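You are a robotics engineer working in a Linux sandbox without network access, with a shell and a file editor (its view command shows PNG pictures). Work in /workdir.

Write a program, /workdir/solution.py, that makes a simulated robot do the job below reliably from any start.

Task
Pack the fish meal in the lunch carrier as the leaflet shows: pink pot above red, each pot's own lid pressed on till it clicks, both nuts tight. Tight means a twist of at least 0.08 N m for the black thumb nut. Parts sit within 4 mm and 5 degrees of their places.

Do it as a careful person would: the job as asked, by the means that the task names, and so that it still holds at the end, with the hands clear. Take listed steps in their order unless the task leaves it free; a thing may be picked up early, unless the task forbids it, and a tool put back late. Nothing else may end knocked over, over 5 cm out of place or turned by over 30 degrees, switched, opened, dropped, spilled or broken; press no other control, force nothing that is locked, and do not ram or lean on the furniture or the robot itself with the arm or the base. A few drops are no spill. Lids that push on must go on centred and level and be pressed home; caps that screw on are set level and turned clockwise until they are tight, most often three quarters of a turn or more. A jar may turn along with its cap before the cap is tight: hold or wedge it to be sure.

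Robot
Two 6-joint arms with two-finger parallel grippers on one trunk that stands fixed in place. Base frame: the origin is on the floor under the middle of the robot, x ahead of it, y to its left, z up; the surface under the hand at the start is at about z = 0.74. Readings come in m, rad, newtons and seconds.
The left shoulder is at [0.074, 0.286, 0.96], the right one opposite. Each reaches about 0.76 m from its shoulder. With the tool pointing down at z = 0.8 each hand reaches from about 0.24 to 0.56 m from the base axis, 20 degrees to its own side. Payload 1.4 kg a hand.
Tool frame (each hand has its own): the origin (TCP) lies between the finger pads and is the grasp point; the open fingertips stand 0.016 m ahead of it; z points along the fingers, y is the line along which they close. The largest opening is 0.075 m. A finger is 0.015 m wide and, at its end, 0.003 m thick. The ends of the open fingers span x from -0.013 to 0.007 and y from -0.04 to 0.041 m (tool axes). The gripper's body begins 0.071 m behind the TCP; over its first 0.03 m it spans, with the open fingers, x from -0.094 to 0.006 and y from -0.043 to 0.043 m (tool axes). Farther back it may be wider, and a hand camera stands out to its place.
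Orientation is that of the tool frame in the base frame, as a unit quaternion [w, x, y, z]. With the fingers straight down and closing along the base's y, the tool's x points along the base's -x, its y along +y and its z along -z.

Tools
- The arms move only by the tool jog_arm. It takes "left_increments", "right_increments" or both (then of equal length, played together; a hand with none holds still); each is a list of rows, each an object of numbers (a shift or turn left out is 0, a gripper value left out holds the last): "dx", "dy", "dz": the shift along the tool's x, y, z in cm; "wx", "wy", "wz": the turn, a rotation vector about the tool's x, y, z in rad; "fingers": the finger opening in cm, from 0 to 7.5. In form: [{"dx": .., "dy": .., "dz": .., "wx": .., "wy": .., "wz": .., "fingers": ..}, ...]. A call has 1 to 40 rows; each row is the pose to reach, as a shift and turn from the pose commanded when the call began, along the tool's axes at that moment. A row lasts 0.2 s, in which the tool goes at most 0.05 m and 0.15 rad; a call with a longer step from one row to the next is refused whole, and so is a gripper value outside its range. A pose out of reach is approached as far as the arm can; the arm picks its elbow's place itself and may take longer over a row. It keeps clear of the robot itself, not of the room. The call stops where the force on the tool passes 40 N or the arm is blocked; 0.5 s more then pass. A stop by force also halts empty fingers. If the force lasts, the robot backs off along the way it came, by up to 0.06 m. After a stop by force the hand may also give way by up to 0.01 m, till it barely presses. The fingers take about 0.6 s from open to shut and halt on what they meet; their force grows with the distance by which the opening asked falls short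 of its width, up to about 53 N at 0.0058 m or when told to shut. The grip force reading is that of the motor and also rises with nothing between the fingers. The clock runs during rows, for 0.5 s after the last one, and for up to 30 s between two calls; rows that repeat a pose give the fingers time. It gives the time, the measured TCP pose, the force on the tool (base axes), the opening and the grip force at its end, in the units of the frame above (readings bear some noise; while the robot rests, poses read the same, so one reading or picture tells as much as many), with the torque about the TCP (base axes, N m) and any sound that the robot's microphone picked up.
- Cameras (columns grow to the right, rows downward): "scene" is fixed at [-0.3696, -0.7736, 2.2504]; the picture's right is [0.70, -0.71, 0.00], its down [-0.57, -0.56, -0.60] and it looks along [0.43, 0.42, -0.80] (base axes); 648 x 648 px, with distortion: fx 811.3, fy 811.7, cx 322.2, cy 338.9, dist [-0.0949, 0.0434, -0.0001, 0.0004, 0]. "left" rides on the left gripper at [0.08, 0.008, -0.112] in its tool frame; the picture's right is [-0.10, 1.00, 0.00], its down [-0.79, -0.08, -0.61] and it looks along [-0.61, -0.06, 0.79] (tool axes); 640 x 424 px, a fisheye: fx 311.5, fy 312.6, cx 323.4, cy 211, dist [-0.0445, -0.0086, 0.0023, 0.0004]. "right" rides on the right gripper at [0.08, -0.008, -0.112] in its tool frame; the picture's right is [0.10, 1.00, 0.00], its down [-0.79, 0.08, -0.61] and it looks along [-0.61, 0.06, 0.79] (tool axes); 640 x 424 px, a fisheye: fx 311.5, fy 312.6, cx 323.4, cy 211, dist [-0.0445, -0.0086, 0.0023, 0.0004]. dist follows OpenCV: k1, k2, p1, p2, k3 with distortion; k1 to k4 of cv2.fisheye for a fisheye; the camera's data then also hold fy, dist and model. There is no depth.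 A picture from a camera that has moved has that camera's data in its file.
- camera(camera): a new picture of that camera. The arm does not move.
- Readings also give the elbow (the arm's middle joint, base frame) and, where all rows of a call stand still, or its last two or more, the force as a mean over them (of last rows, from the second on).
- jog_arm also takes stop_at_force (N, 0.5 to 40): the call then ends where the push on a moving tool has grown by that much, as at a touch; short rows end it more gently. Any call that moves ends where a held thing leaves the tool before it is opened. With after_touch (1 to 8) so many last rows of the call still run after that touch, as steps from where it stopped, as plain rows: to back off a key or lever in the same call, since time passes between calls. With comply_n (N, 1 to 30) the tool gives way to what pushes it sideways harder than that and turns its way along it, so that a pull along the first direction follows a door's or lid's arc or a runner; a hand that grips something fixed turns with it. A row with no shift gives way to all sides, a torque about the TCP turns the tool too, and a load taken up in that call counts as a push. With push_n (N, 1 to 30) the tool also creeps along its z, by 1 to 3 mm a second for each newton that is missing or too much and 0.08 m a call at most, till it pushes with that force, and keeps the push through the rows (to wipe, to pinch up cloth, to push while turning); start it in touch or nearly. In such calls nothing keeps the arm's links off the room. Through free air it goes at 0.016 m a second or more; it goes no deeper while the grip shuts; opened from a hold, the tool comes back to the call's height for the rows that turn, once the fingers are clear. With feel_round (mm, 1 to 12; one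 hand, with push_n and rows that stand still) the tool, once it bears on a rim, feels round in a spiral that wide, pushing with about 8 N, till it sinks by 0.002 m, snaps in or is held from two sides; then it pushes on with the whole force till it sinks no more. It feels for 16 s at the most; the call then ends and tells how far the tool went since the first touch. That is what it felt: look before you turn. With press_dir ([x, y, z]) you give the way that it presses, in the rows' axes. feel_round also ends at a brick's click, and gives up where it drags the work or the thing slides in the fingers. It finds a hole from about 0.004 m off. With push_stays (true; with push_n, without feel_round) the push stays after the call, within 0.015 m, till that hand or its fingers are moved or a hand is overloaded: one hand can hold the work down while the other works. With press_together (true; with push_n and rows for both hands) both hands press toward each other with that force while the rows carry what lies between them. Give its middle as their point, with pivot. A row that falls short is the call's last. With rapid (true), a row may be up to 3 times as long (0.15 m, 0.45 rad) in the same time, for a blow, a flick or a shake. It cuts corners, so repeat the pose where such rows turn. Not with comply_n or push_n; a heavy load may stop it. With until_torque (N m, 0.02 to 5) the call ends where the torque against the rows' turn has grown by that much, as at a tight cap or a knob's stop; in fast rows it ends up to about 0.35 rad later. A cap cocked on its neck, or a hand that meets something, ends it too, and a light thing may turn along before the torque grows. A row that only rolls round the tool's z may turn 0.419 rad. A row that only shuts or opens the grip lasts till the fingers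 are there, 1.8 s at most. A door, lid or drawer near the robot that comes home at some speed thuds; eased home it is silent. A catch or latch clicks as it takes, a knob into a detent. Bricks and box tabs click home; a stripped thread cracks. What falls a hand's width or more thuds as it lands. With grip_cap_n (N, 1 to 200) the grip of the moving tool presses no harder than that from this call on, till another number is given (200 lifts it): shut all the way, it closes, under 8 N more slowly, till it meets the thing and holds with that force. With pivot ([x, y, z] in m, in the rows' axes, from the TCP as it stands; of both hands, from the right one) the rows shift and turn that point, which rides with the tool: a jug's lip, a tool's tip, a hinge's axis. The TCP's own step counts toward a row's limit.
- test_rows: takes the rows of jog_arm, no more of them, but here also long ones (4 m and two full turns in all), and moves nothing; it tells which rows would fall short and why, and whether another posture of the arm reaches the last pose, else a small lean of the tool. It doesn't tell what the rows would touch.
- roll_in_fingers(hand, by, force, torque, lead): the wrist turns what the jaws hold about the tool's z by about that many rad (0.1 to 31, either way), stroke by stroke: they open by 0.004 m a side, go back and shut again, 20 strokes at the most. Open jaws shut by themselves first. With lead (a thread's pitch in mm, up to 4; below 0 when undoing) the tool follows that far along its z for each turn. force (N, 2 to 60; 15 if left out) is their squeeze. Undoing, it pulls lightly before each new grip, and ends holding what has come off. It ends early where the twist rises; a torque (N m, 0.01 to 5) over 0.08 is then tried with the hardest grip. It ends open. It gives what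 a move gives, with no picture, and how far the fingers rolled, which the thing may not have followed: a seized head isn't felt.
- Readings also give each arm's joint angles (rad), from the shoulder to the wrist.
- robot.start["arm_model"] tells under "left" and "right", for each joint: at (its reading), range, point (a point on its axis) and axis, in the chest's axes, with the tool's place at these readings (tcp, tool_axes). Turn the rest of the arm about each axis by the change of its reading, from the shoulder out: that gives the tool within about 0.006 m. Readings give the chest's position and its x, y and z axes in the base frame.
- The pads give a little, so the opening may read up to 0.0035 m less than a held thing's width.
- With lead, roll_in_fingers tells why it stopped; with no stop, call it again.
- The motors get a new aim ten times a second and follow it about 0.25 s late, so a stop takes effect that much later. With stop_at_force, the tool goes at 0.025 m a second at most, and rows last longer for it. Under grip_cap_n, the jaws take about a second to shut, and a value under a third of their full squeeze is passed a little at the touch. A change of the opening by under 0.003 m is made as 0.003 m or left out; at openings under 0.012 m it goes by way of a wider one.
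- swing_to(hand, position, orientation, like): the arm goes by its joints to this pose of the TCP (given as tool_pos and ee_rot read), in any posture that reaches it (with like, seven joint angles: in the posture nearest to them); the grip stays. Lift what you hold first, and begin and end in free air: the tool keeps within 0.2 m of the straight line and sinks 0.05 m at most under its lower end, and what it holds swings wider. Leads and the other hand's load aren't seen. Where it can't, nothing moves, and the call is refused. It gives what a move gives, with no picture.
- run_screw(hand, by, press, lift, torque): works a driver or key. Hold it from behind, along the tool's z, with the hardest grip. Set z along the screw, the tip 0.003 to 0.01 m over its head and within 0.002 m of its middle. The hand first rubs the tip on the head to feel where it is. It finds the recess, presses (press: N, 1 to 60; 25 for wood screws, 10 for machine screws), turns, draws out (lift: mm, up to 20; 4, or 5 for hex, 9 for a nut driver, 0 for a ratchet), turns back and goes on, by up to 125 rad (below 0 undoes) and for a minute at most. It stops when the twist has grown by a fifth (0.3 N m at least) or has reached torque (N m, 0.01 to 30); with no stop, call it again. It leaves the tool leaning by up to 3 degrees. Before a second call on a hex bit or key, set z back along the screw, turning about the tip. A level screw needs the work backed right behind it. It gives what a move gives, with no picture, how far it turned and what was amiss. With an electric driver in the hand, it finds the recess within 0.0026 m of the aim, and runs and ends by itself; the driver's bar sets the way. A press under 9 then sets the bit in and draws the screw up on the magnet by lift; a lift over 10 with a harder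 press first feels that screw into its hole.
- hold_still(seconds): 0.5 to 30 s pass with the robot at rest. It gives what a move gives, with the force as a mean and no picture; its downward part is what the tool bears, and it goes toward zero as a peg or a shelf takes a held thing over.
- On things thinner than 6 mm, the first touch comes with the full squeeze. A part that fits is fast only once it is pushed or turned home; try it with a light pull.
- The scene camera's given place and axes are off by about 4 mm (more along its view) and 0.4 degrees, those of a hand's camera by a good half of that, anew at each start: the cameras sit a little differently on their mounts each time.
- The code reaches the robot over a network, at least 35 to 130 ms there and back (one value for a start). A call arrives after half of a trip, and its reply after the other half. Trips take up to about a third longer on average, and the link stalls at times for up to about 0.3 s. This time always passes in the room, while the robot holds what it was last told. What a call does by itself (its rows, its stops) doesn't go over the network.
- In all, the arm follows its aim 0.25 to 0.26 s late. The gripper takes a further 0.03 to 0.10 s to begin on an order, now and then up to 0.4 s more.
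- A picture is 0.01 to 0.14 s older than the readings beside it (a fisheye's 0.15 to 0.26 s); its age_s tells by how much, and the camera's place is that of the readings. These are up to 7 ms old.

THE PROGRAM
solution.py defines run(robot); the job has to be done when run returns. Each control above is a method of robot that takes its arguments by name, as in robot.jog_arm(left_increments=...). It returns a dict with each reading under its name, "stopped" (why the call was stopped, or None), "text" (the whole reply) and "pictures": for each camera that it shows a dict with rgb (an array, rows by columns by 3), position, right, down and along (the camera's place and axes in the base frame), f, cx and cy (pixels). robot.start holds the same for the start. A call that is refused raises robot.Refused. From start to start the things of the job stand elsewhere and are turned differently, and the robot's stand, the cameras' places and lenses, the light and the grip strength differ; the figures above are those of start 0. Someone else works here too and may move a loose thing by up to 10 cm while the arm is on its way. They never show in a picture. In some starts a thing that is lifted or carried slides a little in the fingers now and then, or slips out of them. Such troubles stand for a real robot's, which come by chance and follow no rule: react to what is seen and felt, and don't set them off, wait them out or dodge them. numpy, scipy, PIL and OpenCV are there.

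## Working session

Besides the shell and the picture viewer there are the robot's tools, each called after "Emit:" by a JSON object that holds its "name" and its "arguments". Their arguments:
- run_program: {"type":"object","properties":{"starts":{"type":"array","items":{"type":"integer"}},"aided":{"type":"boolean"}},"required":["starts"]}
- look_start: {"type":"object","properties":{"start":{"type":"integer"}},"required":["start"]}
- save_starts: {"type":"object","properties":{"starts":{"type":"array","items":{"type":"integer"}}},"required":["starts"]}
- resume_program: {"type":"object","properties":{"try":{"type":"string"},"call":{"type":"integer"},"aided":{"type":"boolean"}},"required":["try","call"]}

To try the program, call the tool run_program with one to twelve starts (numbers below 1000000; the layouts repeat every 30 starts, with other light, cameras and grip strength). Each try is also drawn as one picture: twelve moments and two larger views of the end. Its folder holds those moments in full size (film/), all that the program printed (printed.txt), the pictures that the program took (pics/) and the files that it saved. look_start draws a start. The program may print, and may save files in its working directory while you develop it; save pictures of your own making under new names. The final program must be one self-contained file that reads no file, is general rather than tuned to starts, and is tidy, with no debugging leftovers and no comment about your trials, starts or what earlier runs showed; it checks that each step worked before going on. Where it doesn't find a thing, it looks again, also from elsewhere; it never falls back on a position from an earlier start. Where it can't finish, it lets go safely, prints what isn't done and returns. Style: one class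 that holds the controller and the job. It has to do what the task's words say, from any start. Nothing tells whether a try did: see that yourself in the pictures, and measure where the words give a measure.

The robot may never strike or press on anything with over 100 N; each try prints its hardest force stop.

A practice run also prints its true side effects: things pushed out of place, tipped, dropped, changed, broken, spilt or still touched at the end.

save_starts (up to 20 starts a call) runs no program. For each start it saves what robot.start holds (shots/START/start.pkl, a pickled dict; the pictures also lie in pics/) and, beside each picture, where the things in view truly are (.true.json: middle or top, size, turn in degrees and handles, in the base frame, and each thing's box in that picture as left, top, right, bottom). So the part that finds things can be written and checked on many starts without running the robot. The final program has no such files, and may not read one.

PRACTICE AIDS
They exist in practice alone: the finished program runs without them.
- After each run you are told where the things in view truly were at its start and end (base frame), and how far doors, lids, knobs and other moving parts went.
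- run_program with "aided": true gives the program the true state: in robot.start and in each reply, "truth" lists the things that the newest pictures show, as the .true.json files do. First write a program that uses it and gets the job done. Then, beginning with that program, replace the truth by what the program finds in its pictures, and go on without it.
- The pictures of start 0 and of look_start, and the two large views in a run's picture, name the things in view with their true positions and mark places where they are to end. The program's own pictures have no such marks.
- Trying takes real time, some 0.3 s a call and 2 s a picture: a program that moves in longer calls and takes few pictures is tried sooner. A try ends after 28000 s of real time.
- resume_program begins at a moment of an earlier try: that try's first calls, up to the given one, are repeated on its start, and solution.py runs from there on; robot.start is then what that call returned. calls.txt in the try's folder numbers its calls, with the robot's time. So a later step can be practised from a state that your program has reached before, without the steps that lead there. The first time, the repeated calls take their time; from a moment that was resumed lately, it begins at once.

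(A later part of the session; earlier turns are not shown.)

```bash
cd /workdir && cat parts/d_find.py parts/e_reach.py
```

```text
# ---------------------------------------------------------------- calibrating and finding

def mount_from_fingers(hand, pictures, opening):
    """Where the camera sits on the tool, from where it sees the open fingers."""
    lightest = np.percentile([p["rgb"] for p in pictures], 75, axis=0).astype(np.uint8)
    view = new_view({**pictures[0], "rgb": lightest}, camera_mount(hand), [])
    paths = [(np.array(FINGER_OUTLINE) * MM + (0, opening / 2, 0)) * (1, side, 1) for side in (1, -1)]
    fingers = SimpleNamespace(pose=np.eye(4), shape=shape([], (0, 0), 0, 0))
    fingers.shape.edges = [pair for path in paths for pair in zip(path, path[1:])]
    fit = new_fit([view], [fingers], [(spread(2.5, 2.5, 0.1, 0.1), [(view, np.eye(6))])])
    search(fit, 0, [view])
    for reach in (1.5, 1.0, 0.7):
        polish(fit, reach)
    return view.pose


def matched_rays(views):
    """For each two views, the rays to the features that both show."""
    sift, features = cv2.SIFT_create(1200, contrastThreshold=0.012, enable_precise_upscale=True), []
    for view in views:
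        mask = cv2.erode(view.mask, np.ones((9, 9)))
        mask[290:] = 0
        points, marks = sift.detectAndCompute(cv2.cvtColor(view.rgb, cv2.COLOR_RGB2GRAY), mask)
        if len(points) > 2:
            rays = to_rays(view, np.array([p.pt for p in points]))
            features.append((view, rays, np.sqrt(marks / marks.sum(1, keepdims=True))))
    pairs = []
    for (a, rays_a, marks_a), (b, rays_b, marks_b) in combinations(features, 2):
        unlike = 1 - marks_a @ marks_b.T
        best, (first, second) = unlike.argmin(1), np.sort(unlike, axis=1)[:, :2].T
        good = (unlike.argmin(0)[best] == np.arange(len(best))) & (first < 0.55 * second)
        pairs.append((a, b, rays_a[good], rays_b[best[good]]))
    return pairs


def epipolar_equations(a, b, rays_a, rays_b, tolerance):
    """Normal equations for the twist of view a against view b that makes their rays meet."""
    u, v = rays_a @ a.pose[:3, :3].T, rays_b @ b.pose[:3, :3].T
    base = a.pose[:3, 3] - b.pose[:3, 3]
    normal = np.cross(u, v)
    scale = np.sqrt((np.cross(base, u) ** 2 + np.cross(base, v) ** 2).sum(1)) + 1e-9
    miss = normal @ base / scale
    normal = normal - np.outer(normal @ base, base) / (base @ base)
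    rows = np.c_[normal, np.cross(a.pose[:3, 3], normal) + np.cross(u, np.cross(v, base))] / scale[:, None]
    weight = 1 / (2 * tolerance * (1 + (miss / tolerance) ** 2)) ** 2
    return a, b, rows.T @ (rows * weight[:, None]), -rows.T @ (weight * miss)


CELL = 1.5 * MM


def seen_from_above(views, box, level):
    """The views' mean edges and mean colours on a level plane; rows run along y, columns along x."""
    x, y = np.meshgrid(*[low + CELL * np.arange(4 * int((high - low) / CELL / 4)) for low, high in (box[:2], box[2:])])
    coarse = cv2.resize(np.dstack([x, y, np.full_like(x, level)]), None, fx=0.25, fy=0.25)
    total, edges, colours = 1e-9, 0, 0
    for view in views:
        pixels = cv2.resize(to_pixels(view, coarse).astype(np.float32), x.shape[::-1])
        weight = sample(view.mask, pixels, cv2.INTER_NEAREST)[..., None] / np.float32(
            ((x - view.pose[0, 3]) ** 2 + (y - view.pose[1, 3]) ** 2 + 0.05)[..., None])
        flat = sample(view.rgb, pixels)
        total, edges, colours = total + weight, edges + weight * edge_field(flat), colours + weight * flat
    return np.float32(edges / (total + 3)), np.uint8(colours / total)


def rim_template(kind, yaw):
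    """The edge field of a part's plainest rim."""
    form = SHAPES[kind]
    x, y = np.meshgrid(*[np.arange(-58, 59) * CELL] * 2)
    if kind == "handle":
        along, across = x * np.cos(yaw) + y * np.sin(yaw), y * np.cos(yaw) - x * np.sin(yaw)
        sides, ends = np.abs(across) - form.radius, np.abs(along) - 0.083
        miss, angle = np.maximum(sides, ends), yaw + np.pi / 2 * (sides > ends)
    else:
        miss, angle = np.hypot(x, y) - form.radius, np.arctan2(y, x)
    weight = np.exp(-0.5 * (miss / (1.7 * MM)) ** 2)
    return np.float32(np.dstack([np.cos(2 * angle), np.sin(2 * angle)]) * (weight / weight.sum())[..., None])


def colour_of(thing, views, things):
    """Names the colour of a thing's top."""
    ring = np.exp(1j * np.arange(12) * np.pi / 6) * 0.6 * min(thing.shape.radius, 0.025)
    points = apply(thing.pose, np.c_[ring.real, ring.imag, np.full(12, thing.shape.level)])
    colours, drums = [np.empty((0, 3))], drums_of(things)
    for view in views:
        pixels = to_pixels(view, points)[None]
        seen = sample(view.mask, pixels, cv2.INTER_NEAREST)[0] > 0
        colours.append(sample(view.smooth, pixels)[0, seen & ~hidden(points, view.pose[:3, 3], drums)])
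    colours = np.concatenate(colours)
    if not len(colours):
        return None
    hue, saturation, value = cv2.cvtColor(np.float32([[np.median(colours, axis=0) / 255]]), cv2.COLOR_RGB2HSV)[0, 0]
    if value < 0.4 and saturation < 0.3:
        return "black"
    return min((abs(saturation * np.exp(1j * (hue - h) * DEG) - s), name) for name, h, s in TINTS)[1]


def refine(things, views, scenery, sigma):
    """Moves some things as one body to where the views show them."""
    fit = new_fit(views, things, [block(sigma, *things)], scenery)
    search(fit, 0, views)
    for reach in (1.5, 1.0):
        polish(fit, reach)


def candidates(kind, views, box, foot):
    """The likeliest poses of a part that stands at some height inside a box (x, x, y, y)."""
    box = np.add(box, (-0.07, 0.07, -0.07, 0.07))
    edges = seen_from_above(views, box, foot + SHAPES[kind].level)[0]
    best, yaws = np.full(edges.shape[:2], -np.inf, np.float32), np.zeros(edges.shape[:2])
    for yaw in np.arange(0, 180 if kind == "handle" else 1, 3) * DEG:
        template = rim_template(kind, yaw)
        votes = sum(cv2.filter2D(edges[..., i], -1, template[..., i]) for i in (0, 1))
        yaws[votes > best], best = yaw, np.maximum(best, votes)
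    peaks = sorted(np.argwhere(best == cv2.dilate(best, np.ones((15, 15)))), key=lambda peak: -best[tuple(peak)])
    return [upright((box[0] + column * CELL, box[2] + row * CELL, foot), yaws[row, column])
            for row, column in peaks[:60]]


def turn_to_fit(thing, views):
    """Turns a frame or tier so that its rods or ears lie on the pictures' edges."""
    drums = thing.shape.drums
    ears = SimpleNamespace(shape=shape(drums[np.abs(drums[:, 0]) > 0.05], (0, 0), 0, 0))
    scores = {}
    for yaw in np.arange(0, 180, 2) * DEG:
        ears.pose = thing.pose = upright(thing.pose[:3, 3], yaw)
        lines = [outline(ears, view, drums_of([thing])) for view in views]
        scores[yaw] = sum(edge_match(line, line.view.edges[1]).sum() for line in lines if line)
    thing.pose = upright(thing.pose[:3, 3], max(scores, key=scores.get))


def nearest_views(views, pose, count):
    """The views that show a place best."""
    def distance(view):
        shown = sample(view.mask, to_pixels(view, pose[None, None, :3, 3]), cv2.INTER_NEAREST)[0, 0]
        return np.linalg.norm(view.pose[:3, 3] - pose[:3, 3]) + (not shown)
    return sorted(views, key=distance)[:count]


def missing(things):
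    """The parts (kind, colour) that are not among these things."""
    return list((Counter(PARTS) - Counter((thing.kind, thing.colour) for thing in things)).elements())


def detect(wanted, views, box, known):
    """Finds the wanted parts (kind, colour) inside a box, clear of the known things."""
    wanted, chosen = list(wanted), []
    for kinds in (("frame", "rice tier", "cup tier", "cover", "handle"), ("pot", "lid"), ("nut",)):
        found, around = [], known + chosen
        for kind in sorted(set(kinds) & {kind for kind, _ in wanted}):
            poses = candidates(kind, views, box, TABLE if kind == "frame" else TRAY)
            things = [new_thing(kind, pose) for pose in poses]
            things = [t for t in things if all(room_between(t, other) > -0.012 for other in around)]
            for thing in things[:4 + 2 * sum(k == kind for k, _ in wanted)]:
                near = nearest_views(views, thing.pose, 5)
                refine([thing], near, around, spread(2, 2.5, 0.3, 1.5))
                if kind in ("frame", "rice tier", "cup tier"):
                    turn_to_fit(thing, near)
                    refine([thing], near, around, spread(1, 1, 0.3, 1.5))
                colour = colour_of(thing, near, around)
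                if kind in ("pot", "lid", "nut"):
                    thing = new_thing(kind, thing.pose, colour)
                elif "tier" in kind:
                    thing = new_thing("rice tier" if colour in FISH else "cup tier", thing.pose)
                found.append((support([thing], near, around + [thing]), thing))
        for score, thing in sorted(found, key=lambda entry: -entry[0]):
            clear = all(room_between(thing, other) > -0.005 for other in known + chosen)
            if score > SEEN and clear and (thing.kind, thing.colour) in wanted:
                wanted.remove((thing.kind, thing.colour))
                chosen.append(thing)
    return chosen


def find_trays(views):
    """The corners of the two trays: rectangles that are greener just inside than just outside."""
    box = (0.1, 0.86, -0.66, 0.66)
    colours = np.log(seen_from_above(views, box, TRAY + 0.005)[1] + np.float32(8))
    green = colours[..., 1] - colours[..., 0]
    green = np.clip(green - np.median(green), 0, 0.3)
    x, y = np.meshgrid(*[np.arange(-140, 141) * CELL] * 2)
    best, yaws, trays = np.zeros_like(green), np.zeros_like(green), []
    for yaw in np.arange(-15, 16) * DEG:
        outside = np.maximum(np.abs(x * np.cos(yaw) + y * np.sin(yaw)) - TRAY_SIZE[0] / 2,
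                             np.abs(y * np.cos(yaw) - x * np.sin(yaw)) - TRAY_SIZE[1] / 2)
        template = np.float32(-np.sign(outside) * (np.abs(outside) < 0.01))
        votes = cv2.filter2D(green, -1, template, borderType=cv2.BORDER_CONSTANT)
        yaws[votes > best], best = yaw, np.maximum(best, votes)
    for _ in range(2):
        row, column = np.unravel_index(best.argmax(), best.shape)
        middle = box[0] + column * CELL, box[2] + row * CELL
        trays.append(cv2.boxPoints((middle, TRAY_SIZE, yaws[row, column] / DEG)))
        best[max(row - 230, 0):row + 230] = 0
    return trays


def depth_in(trays, pose):
    """How far inside a tray's edge a place is; below 0 beside the trays."""
    return max((cv2.pointPolygonTest(tray, tuple(pose[:2, 3]), True) for tray in trays), default=-1.0)


def rims_of(trays):
    """The trays' rims as lying cylinders."""
    rows = [np.empty((0, 10))]
    for tray in trays:
        corners = tray + 0.025 * (tray.mean(0) - tray)
        for start, run in zip(corners, np.roll(corners, -1, 0) - corners):
            length = np.linalg.norm(run)
            rows.append([[*start, TRAY + 0.003, *run / length, 0, length, 0.004, 0, False]])
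    return np.concatenate(rows)


def camera_pose(arm, q):
    return placed(arm, q) @ screw(arm.fix[9:]) @ arm.mount


def calibrate(arms, views, things, pairs, tolerances):
    """Settles each arm's errors (joint angles, foot, camera mount) so that all its views agree."""
    blocks = []
    for arm in arms:
        members = []
        for view in views:
            if view.arm is arm:
                tool, twists = forward(arm.hand, view.q + arm.fix[:6])
                mount = about(tool[:3, 3]) @ np.kron(np.eye(2), tool[:3, :3])
                members.append((view, np.c_[twists, np.eye(6)[:, :3], mount]))
        blocks.append((np.r_[JOINT_ERROR, 0.01, 0.01, 0.005, spread(0.5, 0.5, 0.25, 0.25)], members))
    blocks += [(JOINT_PLAY, [(view, forward(view.arm.hand, view.q)[1])]) for view in views]
    blocks += [block(spread(5, 1.5, 0.3, 3), thing) for thing in things]
    fit = new_fit(views, things, blocks)
    known = np.concatenate([arm.fix for arm in arms] + [view.play for view in views])
    fit.values[:len(known)] = known
    for tolerance in tolerances:
        polish(fit, 1.5, [epipolar_equations(*pair, tolerance) for pair in pairs])
        for arm, part in zip(arms, fit.parts):
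            arm.fix = fit.values[part].copy()
        for view, part in zip(views, fit.parts[len(arms):]):
            view.play = fit.values[part].copy()
            view.pose = camera_pose(view.arm, view.q + view.play)


def locate(views, group, target, held, tool, scenery):
    """Settles a group of things and a held one in the first view's frame; a second view sees them from aside."""
    own, aside = views[:1], views[1:]
    blocks = [block(spread(0.6, 0.6, 0.3, 0.5) if t.seat else spread(2.5, 1.5, 2 if t.shape.round else 0.5, 2), t)
              for t in group]
    whole, stages = len(blocks), []
    if group:
        blocks.append(block(spread(3, 2, 0.4, 2 if group[0].seat else 0.5), *group))
        stages.append((whole, aside or own))
    if aside:
        blocks.append(block(spread(3, 2.5, 0.6, 0.6), *group, *aside))
        stages.append((whole + 1, own))
    if held:
        slip = (2.5, 0.7, 2.5, 0.7, 2.5, 0.7) if held.shape.round else (3, 1, 3, 2.5, 2, 3)
        stages.append((len(blocks), own))
        blocks.append((np.multiply(slip, np.repeat([MM, DEG], 3)),
                       [(held, about(apply(tool, PAD)) @ np.kron(np.eye(2), tool[:3, :3]))]))
    if aside:
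        stages += [(index, views) for index, _ in stages]
    if target and not target.seat:
        stages.append((group.index(target), views))
    fit = new_fit(views, group + [held] * bool(held), blocks, scenery)
    for index, judges in stages:
        search(fit, index, judges, 0.2 if held and index == len(blocks) - 1 else 0)
    for reach in (1.5, 1.0, 0.7, 0.7):
        polish(fit, reach)


# ---------------------------------------------------------------- grips and ways

def handling(hand, tips, opening, parting, squeeze, width, entry=0, hover=30, pitch=22, pitches=range(-15, 58, 6)):
    """In mm, N and degrees: the fingertips' height on the part, the openings before, after and while holding
    it, how far it sinks after meeting the carrier, the gap for a first look, and the best pitch of the hand."""
    return SimpleNamespace(hand=hand, tips=tips * MM, opening=opening * MM, parting=parting * MM, squeeze=squeeze,
                           width=width * MM, entry=entry * MM, hover=hover * MM, pitch=pitch * DEG,
                           pitches=np.array(pitches) * DEG)


HANDLING = {
    "frame": handling(None, 155, 30, 30, 200, 5.5, pitch=26, pitches=(14, 26, 38)),
    "rice tier": handling("left", 31.5, 18, 14, 200, 2.6, 36.5, 50, 22, (8, 15, 22, 29, 36, 43)),
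    "cup tier": handling("left", 30.5, 18, 14, 200, 2.6, 36.5, 50, 22, (8, 15, 22, 29, 36, 43)),
    "pot": handling("right", 17, 62, 55, 12, 46.5, hover=52),
    "lid": handling("right", 1.5, 68, 60, 12, 52.7),
    "cover": handling("left", 9.5, 40, 36, 25, 23.2, hover=50, pitch=15),
    "handle": handling("right", 36, 36, 30, 200, 13.2, hover=20, pitch=-5, pitches=(-15, -5, 5, 15)),
    "nut": handling("right", 3, 42, 33, 20, 25, hover=20, pitch=12),
}
BODY_FRONT, BODY_TOP = 0.165, 0.86
PAD, TIPS, SLEEVE = np.array([[1, 0, 16], [4, 0, 16], [-2, 0, 7]]) * MM


def grip_at(height, pitch):
    """The tool's pose with its pads on the z axis and its tips at this height."""
    return shift(z=height + 5 * MM * abs(np.sin(pitch))) @ pointing(0, pitch) @ pose_of(-PAD)


def grips_of(kind):
    """Yields the ways to hold a part: a cost, and the tool's pose in the part's axes."""
    how, spots = HANDLING[kind], [np.eye(4)]
    if kind == "frame":
        spots = [shift(ROD_X) @ turn(2, heading * DEG) for heading in range(0, 360, 15)]
    elif "tier" in kind:
        spots = [turn(2, heading * DEG) @ shift(y=y) for y in (-0.0595, 0.0595) for heading in range(-40, 41, 10)]
    for spot, pitch in product(spots, how.pitches):
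        cost = abs(pitch - how.pitch) / (20 * DEG)
        if kind == "handle":
            for lean in range(-36, 37, 9):
                yield cost + abs(lean) / 30, shift(z=how.tips) @ pointing(0, pitch, lean * DEG) @ pose_of(-SLEEVE)
        else:
            yield cost, spot @ grip_at(how.tips, pitch)
        if kind == "nut":
            yield cost + 1.5, shift(-0.002) @ grip_at(how.tips + 0.005, pitch)


def turning_grip(nut, heading, pitch, height=0.0):
    """The tool's pose that has a nut well inside the fingers' width."""
    return upright(nut.pose[:3, 3] + height * UP, heading) @ shift(-0.003) @ grip_at(HANDLING["nut"].tips, pitch)


def lattice(corners):
    """Points on the faces of a block with eight corners."""
    corners = np.reshape(corners, (2, 2, 2, 3))
    for axis in range(3):
        first, last = corners.take(0, axis), corners.take(1, axis)
        corners = np.linspace(first, last, int(np.linalg.norm(last - first, axis=-1).max() / 0.008) + 2, axis=axis)
    outer = np.ones(corners.shape[:3], bool)
    outer[1:-1, 1:-1, 1:-1] = False
    return corners[outer]


# The gripper's rail, its motor, the wrist, the camera and the camera's bracket.
HAND_BODY = np.concatenate([lattice(np.array(list(product(*box))) * MM) for box in (
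    ((-94, 6), (-43, 43), (-100, -71)), ((-92, -60), (-18, 18), (-125, -100)), ((-72, -16), (-28, 28), (-190, -100)),
    ((72, 102), (-20, 20), (-138, -108)), ((-16, 80), (-15, 15), (-160, -140)))])


def hand_points(*openings):
    fingers = [finger_corners(opening, side) for opening in openings for side in (1, -1)]
    return np.concatenate([HAND_BODY] + [lattice(finger[i:i + 2]) for finger in fingers for i in range(4)])


def foot_points(thing):
    """Points round the lower rims of a thing, in its own axes."""
    angles = np.arange(32) * np.pi / 16
    circle = np.c_[np.cos(angles), np.sin(angles), 0 * angles]
    return np.concatenate([row[:3] + row[7] * circle for row in thing.shape.drums])


def clearance(pose, points, drums):
    """The least distance, up to 2 cm, at which a hand's points pass the drums, the table and the robot's body
    on their way down to a pose."""
    points, drums = apply(pose, points), drums.copy()
    drop = np.where(drums[:, 5] > 0.5, drums[:, 2] - TABLE, 0)
    drums[:, :3] -= drop[:, None] * drums[:, 3:6]
    drums[:, 6] += drop
    trunk = np.maximum(points[:, 0] - BODY_FRONT, points[:, 2] - BODY_TOP).min()
    room = min(0.02, trunk, points[:len(HAND_BODY), 2].min() - TRAY - 0.003)
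    ends = np.stack([drums[:, :3], drums[:, :3] + drums[:, 3:6] * drums[:, 6:7]])
    low, high = ends.min(0) - drums[:, 7:8] - 0.02, ends.max(0) + drums[:, 7:8] + 0.02
    for i in np.flatnonzero(((low < points.max(0)) & (high > points.min(0))).all(1)):
        near = points[((points > low[i]) & (points < high[i])).all(1)]
        room = distances(near, drums[i:i + 1]).min(initial=room)
    return room


def strain(arm, pose, lift, points, drums):
    """What it costs to bring a hand down to a pose from a lift above it: joints near their stops, little room,
    the robot's body in the camera's way."""
    ease = min(slack(arm, pose), slack(arm, shift(z=lift) @ pose))
    room = clearance(pose, points, drums) if ease > 0.12 else 0
    if room < MM:
        return np.inf
    sight = apply(pose, np.array([PAD, arm.mount[:3, 3]]))
    shade = BODY_FRONT + 0.018 - np.interp(BODY_TOP, sight[:, 2], sight[:, 0])
    return (max(3.5 - 10 * ease, 0) ** 2 + max(3 - room / 0.004, 0) ** 2 + max(shade / 0.007, 0) ** 2
            + 0.3 * angles_for(arm, pose)[5] ** 2)


def headroom(points, drums, floor):
    """How far the points have to rise to pass well over the drums and a floor."""
    middle, lying = drums[:, :3] + drums[:, 3:6] * drums[:, 6:7] / 2, np.abs(drums[:, 5]) < 0.5
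    radius = np.where(lying, drums[:, 6] / 2, drums[:, 7])
    top = middle[:, 2] + np.where(lying, drums[:, 7], drums[:, 6] / 2)
    near = np.hypot(points[:, :1] - middle[:, 0], points[:, 1:2] - middle[:, 1]) < radius + 0.015
    return (np.where(near, top + 0.02, floor).max(1, initial=floor) - points[:, 2]).max()


def alike(a, b):
    return apart(a, b) < 0.025 and np.linalg.norm(rotvec(a @ inverse(b))) < 0.35


def between(a, b, step):
    """Poses on the straight line from a (left out) to b, at most a step apart."""
    run, spin = b[:3, 3] - a[:3, 3], rotvec(b @ inverse(a))
    count = int(max(np.linalg.norm(run), np.linalg.norm(spin) / 4) / step) + 1
    return [pose_of(a[:3, 3] + share * run, Rotation.from_rotvec(share * spin).as_matrix() @ a[:3, :3])
            for share in np.arange(1, count + 1) / count]


def azimuth_of(arm, pose):
    x, y, _ = pose[:3, 3] - shoulder(arm.hand)
    return np.arctan2(y, x)


def arc(arm, a, b, height):
    """Poses at one height that swing round the shoulder from over a to over b and keep a load upright."""
    def polar(pose):
        azimuth = azimuth_of(arm, pose)
        heading = azimuth + wrap(np.arctan2(-pose[0, 1], pose[1, 1]) - azimuth)
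        tilt = rotvec(turn(2, -heading) @ pose @ turn(1, np.pi))
        return np.array([apart(pose, pose_of(shoulder(arm.hand))), azimuth, heading, *tilt])

    start, end = polar(a), polar(b)
    count = int(max(apart(a, b) / 0.025, np.abs(end - start)[2:].max() / 0.11)) + 2
    return [upright([*shoulder(arm.hand)[:2], height], azimuth) @ shift(radius) @ turn(2, heading - azimuth)
            @ screw(np.array([0, 0, 0, *tilt])) @ turn(1, np.pi)
            for radius, azimuth, heading, *tilt in np.linspace(start, end, count)]


def within_reach(arm, pose):
    """The pose, or the nearest one toward or away from the shoulder that the arm takes with ease."""
    azimuth = azimuth_of(arm, pose)
    for pull in sorted(np.arange(-40, 21) * 0.005, key=abs):
        moved = shift(pull * np.cos(azimuth), pull * np.sin(azimuth)) @ pose
        if slack(arm, moved) > 0.1:
            return moved
    raise RuntimeError("a pose on the way is out of reach")


# ---------------------------------------------------------------- places in the carrier

def new_seat(base, offset, mouth=0.0):
    """A place on another part (or on the table, with no base); what guides a part in stands a mouth higher."""
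    return SimpleNamespace(base=base, offset=offset, mouth=mouth)


def seat_pose(seat):
    mouth = (seat.base.pose if seat.base else np.eye(4)) @ seat.offset @ shift(z=seat.mouth)
    return upright(mouth[:3, 3] - seat.mouth * UP, yaw_of(mouth))


def rod_seat(frame, height, x=0.0):
    return new_seat(frame, shift(x, 0, height), ROD_TOP - height)


def shifted_seat(seat, vector):
    return new_seat(seat.base, pose_of(vector @ seat.base.pose[:3, :3]) @ seat.offset, seat.mouth)


def side_miss(thing, seat):
    """How far, as seen from above, a part's holes or its foot are from being over its place."""
    points = np.array([[x, 0, HANDLING[thing.kind].entry] for x in ((0,) if thing.shape.round else (-ROD_X, ROD_X))])
    return np.linalg.norm((apply(thing.pose, points) - apply(seat_pose(seat), points))[:, :2], axis=1).max()


def height_over(thing, seat):
    return thing.pose[2, 3] - seat_pose(seat)[2, 3]


def seated(thing, seat, tolerance=3.3 * MM):
    """Tells whether a part is down in its place, and not on a rim or a rod's end or beside it."""
    miss = inverse(seat.base.pose @ seat.offset) @ thing.pose
    sideways = np.hypot(*miss[:2, 3]) + ROD_X * abs(yaw_of(miss)) * (not thing.shape.round)
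    return sideways < 7 * MM and miss[2, 3] + thing.shape.radius * np.sin(tilt_of(miss)) / 2 < tolerance
```

```bash
cd /workdir && sed -n 1,350p parts/f_job.py
```

```text
# ---------------------------------------------------------------- the controller and the job

WORKTOP = (0.17, 0.82, -0.62, 0.62)
# For the left hand, mirrored for the right: x, y, z, and heading, pitch and lean in degrees.
LOOKOUTS = ((0.32, 0.32, 0.98, 0, 0, 0), (0.29, 0.33, 0.95, -80, 5, 10), (0.42, 0.38, 0.92, -55, 25, 0),
            (0.42, 0.33, 0.93, 5, 18, 0), (0.36, 0.32, 0.89, -20, 38, 0), (0.34, 0.22, 0.98, 65, 8, -12),
            (0.33, 0.13, 1.0, 5, 14, 10), (0.33, 0.15, 0.99, -45, 15, -10))
# Where the idle hand watches from, measured from the carrier; the second place shows a tier's far ear.
WATCH, CLOSE_WATCH = (-0.06, 0.265, 0.985, -20, 13, 0), (0.1, 0.21, 0.95, -62, 20, 0)
CARRIER_X, CARRIER_YAW = 0.34, -47 * DEG
FIRST_TIER, HANDLE_LEVEL, LOOSE_NUT, TIGHT_NUT, THREAD = 0.008, 0.167, 0.178, 0.1715, 0.001
TIGHT_TWIST = 0.11
AWKWARD = 4.5
ATTEMPTS = 7


def lookout(arm, row):
    x, y, z, heading, pitch, lean = row
    side = SIDE[arm.hand]
    return shift(x, side * y, z) @ pointing(side * heading * DEG, pitch * DEG, side * lean * DEG)


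class LunchPacker:
    """Drives both arms and packs the carrier. A step that goes wrong raises RuntimeError and is tried again."""

    def __init__(self, robot):
        self.robot = robot
        self.troubles = (RuntimeError, robot.Refused)
        self.arms = {hand: SimpleNamespace(hand=hand, fix=np.zeros(15), mount=camera_mount(hand), trim=np.zeros(6),
                                           load=(0.0, PAD), held=None, grasp=None) for hand in SIDE}
        self.things, self.stack, self.trays, self.clicked = [], [], [], False
        self.undone = [name_of(*part) for part in PARTS]
        self.note(robot.start)
        for arm in self.arms.values():
            arm.sent, arm.aim, self.active = arm.q, self.tool(arm), arm

    # -------- the arms

    def note(self, reading):
        for hand, arm in self.arms.items():
            axes = Rotation.from_quat(np.roll(reading[f"{hand}_ee_rot"], -1)).as_matrix()
            q = backward(hand, pose_of(reading[f"{hand}_tool_pos"], axes))
            arm.q = np.delete(reading[f"{hand}_joint angles"], 2) if q is None else q
            arm.width = reading[f"{hand}_gripper_width"]

    def call(self, control, **arguments):
        reply = getattr(self.robot, control)(**arguments)
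        self.clicked |= any(sound in reply["text"] for sound in ("snap", "click"))
        if "left_tool_pos" in reply:
            self.note(reply)
        return reply

    def other(self, arm):
        return self.arms["left" if arm.hand == "right" else "right"]

    def tool(self, arm):
        return placed(arm, arm.q)

    def take_over(self, arm):
        """Commands the pose that the arm is in, so that later rows start from a known command."""
        arm.sent, arm.aim, arm.trim = arm.q, self.tool(arm), np.zeros(6)
        pose = forward(arm.hand, arm.sent)[0]
        self.call("swing_to", hand=arm.hand, position=pose[:3, 3].tolist(),
                  orientation=np.roll(Rotation.from_matrix(pose[:3, :3]).as_quat(), 1).tolist())

    def command(self, arm, pose):
        """The joint command under which the soft joints come to a pose and bear the arm's load there."""
        q = angles_for(arm, pose)
        if q is None:
            raise RuntimeError("a pose is out of reach")
        tool, twists = forward(arm.hand, q)
        force = arm.load[0] * UP
        return q + arm.trim + twists.T @ np.r_[force, np.cross(apply(tool, arm.load[1]), force)] / JOINT_STIFFNESS

    def rows(self, arm, commands, **fingers):
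        """Joint commands as the arguments of jog_arm."""
        origin = inverse(forward(arm.hand, arm.sent)[0])
        steps = [origin @ forward(arm.hand, q)[0] for q in commands]
        names = ("dx", "dy", "dz", "wx", "wy", "wz")
        return {f"{arm.hand}_increments": [dict(zip(names, np.r_[100 * step[:3, 3], rotvec(step)].tolist()), **fingers)
                                           for step in steps]}

    def play(self, arm, commands, fingers=None, **options):
        reply = self.call("jog_arm", **self.rows(arm, commands, **fingers or {}), **options)
        arm.sent = commands[-1]
        if reply["stopped"] or "out of reach" in reply["text"]:
            raise RuntimeError(reply["stopped"] or "the arm fell short of a pose")

    def move(self, arm, *poses, step=0.03):
        """Goes through poses on straight lines."""
        way, commands = [arm.aim], [arm.sent]
        for pose in poses:
            way += between(way[-1], pose, step)
        for q in [self.command(arm, pose) for pose in way[1:]]:
            count = len(between(forward(arm.hand, commands[-1])[0], forward(arm.hand, q)[0], 0.034))
            commands.extend(np.linspace(commands[-1], q, count + 1)[1:])
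        arm.aim = way[-1]
        for first in range(1, len(commands), 40):
            self.play(arm, commands[first:first + 40])

    def set_fingers(self, arm, opening, squeeze=200):
        self.play(arm, [arm.sent] * 2, {"fingers": 100 * opening}, grip_cap_n=squeeze)

    def correct(self, arm, pose):
        """Trims the command by part of what the joints lack to a pose."""
        q = angles_for(arm, pose)
        if q is not None:
            arm.trim = np.clip(arm.trim + 0.6 * (q - arm.q), -0.04, 0.04)

    def home_in(self, arm, pose, tolerance=0.8 * MM):
        """Goes to a pose and trims until the readings agree with it. Gives the distance that is left."""
        for allowance in (1, 1, 1, 1.2, 1.5, 2, 3, np.inf):
            self.move(arm, pose, step=0.015)
            error = self.tool(arm)[:3, 3] - pose[:3, 3]
            twist = np.linalg.norm(rotvec(self.tool(arm) @ inverse(pose)))
            if max(np.linalg.norm(error * (1, 1, 0.5)), twist / 12) < allowance * tolerance:
                return np.linalg.norm(error)
            self.correct(arm, pose)

    def steer(self, arm, goal, step):
        """Goes up or down in short moves, keeping to the line. Tells whether nothing held the hand back."""
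        for pose in between(arm.aim, goal, step):
            self.move(arm, pose)
            lag = self.tool(arm)[2, 3] - pose[2, 3]
            if lag > 0.011:
                return False
            self.correct(arm, shift(z=lag) @ pose)
        return True

    def route(self, arm, start, goal, held, grasp):
        """A way from pose to pose: up, over everything and down. A load stays as low as it can."""
        points, floor = hand_points(arm.width)[::3], 0.80
        height = min(max(start[2, 3], goal[2, 3]), 0.97)
        if held:
            points, height = np.r_[points, apply(grasp, foot_points(held))], min(start[2, 3], goal[2, 3])
            floor = TRAY + 0.014 if held.kind == "frame" else floor
        drums = drums_of([thing for thing in self.things if thing is not held])
        way = [within_reach(arm, pose) for pose in arc(arm, start, goal, height)]
        for _ in range(2):
            rises = [max(headroom(apply(pose, points), drums, floor), 0) for pose in way]
            way = [within_reach(arm, shift(z=max(rises[max(i - 1, 0):i + 2])) @ pose) for i, pose in enumerate(way)]
        first, last = (max(pair, key=lambda pose: pose[2, 3]) for pair in ((start, way[0]), (goal, way[-1])))
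        return [first, first, *way[1:-1], last, last, goal, goal]

    def travel(self, arm, goal):
        self.move(arm, *self.route(arm, arm.aim, goal, arm.held, arm.grasp))

    def reachable(self, arm, thing, plan):
        """Asks the robot whether the arm gets to a part and on to its seat, past the trunk and the other arm."""
        try:
            commands = []
            for way in (self.route(arm, arm.aim, plan.pose, None, None),
                        self.route(arm, plan.pose, plan.end, thing, inverse(plan.grip))):
                steps = [self.command(arm, pose) for a, b in zip(way, way[1:]) for pose in between(a, b, 0.02)]
                commands += steps[::len(steps) // 18 + 1] + steps[-1:]
            return "every row is in reach" in self.call("test_rows", **self.rows(arm, commands))["text"]
        except self.troubles:
            return False

    def stand_by(self, arm, watch=WATCH):
        """Takes a hand out of the other's way, to where its camera watches the carrier."""
        pose = lookout(arm, LOOKOUTS[0])
        if self.stack:
            pose = within_reach(arm, shift(*self.stack[0].pose[:2, 3]) @ lookout(arm, watch))
        if np.linalg.norm(pose - arm.aim) > 0.02:
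            arm.trim = np.zeros(6)
            self.travel(arm, pose)
            self.set_fingers(arm, 0.014)

    # -------- the eyes

    def shoot(self, arm):
        picture = self.call("camera", camera=arm.hand)["pictures"][arm.hand]
        return picture, arm.q, [(self.tool(each), each.width) for each in self.arms.values()]

    def view(self, arm, shot=None):
        picture, q, hands = shot or self.shoot(arm)
        view = new_view(picture, camera_pose(arm, q), hands)
        view.arm, view.q, view.play = arm, q, np.zeros(6)
        return view

    def survey(self, arm, variant):
        """Pictures of this hand's half of the table from all round; each variant looks from elsewhere."""
        shots = []
        self.travel(arm, lookout(arm, LOOKOUTS[0]))
        self.set_fingers(arm, 0.075)
        for row in LOOKOUTS:
            pose = lookout(arm, np.add(row, np.multiply(variant % 3, (0.01, 0.03, 0, 8, 0, 0))))
            self.travel(arm, within_reach(arm, pose))
            shots.append(self.shoot(arm))
        return shots

    def explore(self, attempt):
        """Calibrates both arms on their own pictures and finds the trays and all parts."""
        arms, views = list(self.arms.values()), []
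        for arm in arms:
            self.take_over(arm)
        for hand in SIDE:
            arm = self.use(hand)
            shots = self.survey(arm, attempt)
            arm.mount = mount_from_fingers(hand, [shot[0] for shot in shots], arm.width)
            views += [self.view(arm, shot) for shot in shots]
        pairs = matched_rays(views)
        calibrate(arms, views, [], pairs, np.maximum(0.04 * 0.7 ** np.arange(14), 0.0012))
        things, self.trays = detect(PARTS, views, WORKTOP, []), find_trays(views)
        if len(things) < len(PARTS) / 2:
            raise RuntimeError("the parts are not to be seen")
        offset = np.median([thing.pose[2, 3] - self.floor_at(thing.pose) for thing in things])
        for arm in arms:
            arm.fix[8] -= offset
        for view in views:
            view.pose = shift(z=-offset) @ view.pose
        for thing in things:
            thing.pose = upright([*thing.pose[:2, 3], self.floor_at(thing.pose)], yaw_of(thing.pose))
        calibrate(arms, views, things, pairs, [0.0012] * 5)
        things += detect(missing(things), views, WORKTOP, things)
        for arm in arms:
            arm.aim = placed(arm, arm.sent)
        self.things, self.trays = things, find_trays(views)
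        return things

    def floor_at(self, pose):
        return TRAY if depth_in(self.trays, pose) > 0 else TABLE

    def loose(self):
        return [thing for thing in self.things if not thing.seat]

    def in_carrier(self, thing):
        return bool(self.stack) and (bool(thing.seat) or apart(thing.pose, self.stack[0].pose) < 0.085)

    def restack(self):
        """Sets the packed parts back where their seats have them."""
        frame = self.stack[0]
        frame.pose = upright(frame.pose[:3, 3], yaw_of(frame.pose))
        for thing in self.stack[1:]:
            thing.pose = thing.seat.base.pose @ thing.seat.offset

    def look(self, arm, target=None):
        """Measures a target, what stands with it and what the hand holds. Tells how well the target shows."""
        views, group, held = [self.view(arm)], [], arm.held
        if target and self.in_carrier(target):
            views.append(self.view(self.other(arm)))
            self.restack()
            group = self.stack + [target] * (not target.seat)
        elif target:
            near = sorted(self.loose(), key=lambda thing: apart(thing.pose, target.pose))[:4]
            group = [t for t in near if t is not held and apart(t.pose, target.pose) < 0.13]
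        if held:
            if held.shape.round and tilt_of(arm.grip @ arm.grasp) < 3 * DEG:
                arm.grasp[:3, :3] = arm.grip[:3, :3].T
            held.pose = self.tool(arm) @ arm.grasp
        scenery = [thing for thing in self.things if thing not in group and thing is not held]
        locate(views, group, target, held, self.tool(arm), scenery)
        if held:
            arm.grasp = inverse(self.tool(arm)) @ held.pose
        return support(group if target and target.seat else [target or held], views, self.things)

    def confirm(self, arm, target):
        if self.look(arm, target) < FAINT:
            (self.stack[0] if target.seat else target).lost = True
            raise RuntimeError(f"the {target.name} is not where it was")

    def find_again(self, arm, variant):
        """Surveys one half of the table anew and finds what has moved or has not been seen yet."""
        views = [self.view(arm, shot) for shot in self.survey(arm, variant)]
        if self.stack and self.stack[0].lost:
            self.find_carrier(views)
        for thing in self.loose():
            if not thing.lost and thing.pose[1, 3] * SIDE[arm.hand] > 0:
                near, others = nearest_views(views, thing.pose, 5), [t for t in self.things if t is not thing]
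                refine([thing], near, others, spread(2, 2, 0.3, 1.5))
                thing.lost = support([thing], near, self.things) < SEEN
        known = [thing for thing in self.things if thing.seat or not thing.lost]
        for found in detect(missing(known), views, WORKTOP, known):
            thing = next((t for t in self.loose() if t.lost and t.name == found.name), None)
            if thing:
                thing.pose, thing.lost = found.pose, False
            else:
                self.things.append(found)

    def find_carrier(self, views):
        frame = self.stack[0]
        top = [thing for thing in self.stack if thing.shape.radius > 0.05][-1]
        (x, y), yaw, guesses = frame.pose[:2, 3], yaw_of(frame.pose), []
        for pose in candidates(top.kind, views, (x - 0.13, x + 0.13, y - 0.13, y + 0.13), top.pose[2, 3])[:4]:
            frame.pose, near = upright([*pose[:2, 3], TABLE]), nearest_views(views, pose, 5)
            turn_to_fit(frame, near)
            frame.pose = upright(frame.pose[:3, 3], yaw + wrap(yaw_of(frame.pose) - yaw, np.pi))
            self.restack()
            refine(self.stack, near, self.loose(), spread(3, 2, 0.3, 2))
            guesses.append((support(self.stack, near, self.things), frame.pose))
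        score, frame.pose = max(guesses, key=lambda guess: guess[0])
        frame.lost = score < SEEN
        self.restack()

    # -------- picking and placing

    def plan(self, arm, thing, seats, obstacles):
        """The best way for a hand to take a part to one of some seats, or None."""
        how, here = HANDLING[thing.kind], upright(thing.pose[:3, 3], yaw_of(thing.pose))
        drums = np.r_[drums_of([t for t in obstacles if t is not thing]), rims_of(self.trays)]
        spins = [turn(2, angle * DEG) for angle in range(0, 360, 10 if thing.shape.round else 180)]
        taking, leaving = hand_points(how.opening, how.width), hand_points(how.parting)

        def rise(seat):
            return max(seat.mouth - how.entry, 0) + how.hover if seat.base else 0.02

        options, best = [], np.inf
        for price, grip in sorted(grips_of(thing.kind), key=lambda entry: entry[0]):
            if price > best + 1:
                break
            takes = [(strain(arm, here @ spin @ grip, 0.04, taking, drums), spin) for spin in spins]
            takes = [(cost + 2.5 * sum(alike(here @ spin @ grip, pose) for pose in thing.tried), spin)
                     for cost, spin in takes if cost < np.inf]
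            if not takes:
                continue
            leaves = [(strain(arm, seat_pose(seat) @ spin @ grip, rise(seat), leaving, drums), spin, seat)
                      for seat in seats for spin in spins]
            rest, end, seat = min(leaves, key=lambda leave: leave[0])
            for first, spin in takes * bool(rest < np.inf):
                best = min(best, price + first + rest)
                options.append(SimpleNamespace(
                    cost=price + first + rest, hand=arm.hand, grip=spin @ grip, pose=here @ spin @ grip,
                    end=shift(z=rise(seat)) @ seat_pose(seat) @ end @ grip,
                    seat=new_seat(seat.base, seat.offset @ end @ inverse(spin), seat.mouth)))
        options.sort(key=lambda option: option.cost)
        return next((option for option in options[:25] if self.reachable(arm, thing, option)), None)

    def holds(self, arm, thing):
        return arm.width > MM and abs(arm.width - HANDLING[thing.kind].width) < 3.5 * MM

    def pick(self, arm, thing, grip):
        how = HANDLING[thing.kind]
        depth = thing.shape.height - how.tips

        def above(height):
            return upright(thing.pose[:3, 3] + height * UP, yaw_of(thing.pose)) @ grip

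        arm.trim = np.zeros(6)
        thing.tried.append(above(0))
        self.travel(arm, within_reach(arm, above(depth + 0.04)))
        self.set_fingers(arm, how.opening)
        self.confirm(arm, thing)
        self.home_in(arm, above(depth + 0.008), 1.5 * MM)
        self.confirm(arm, thing)
        if not self.steer(arm, above(0), 0.006) or self.home_in(arm, above(0), MM) > 4 * MM:
            raise RuntimeError(f"the fingers don't get down round the {thing.name}")
        pose = thing.pose
```

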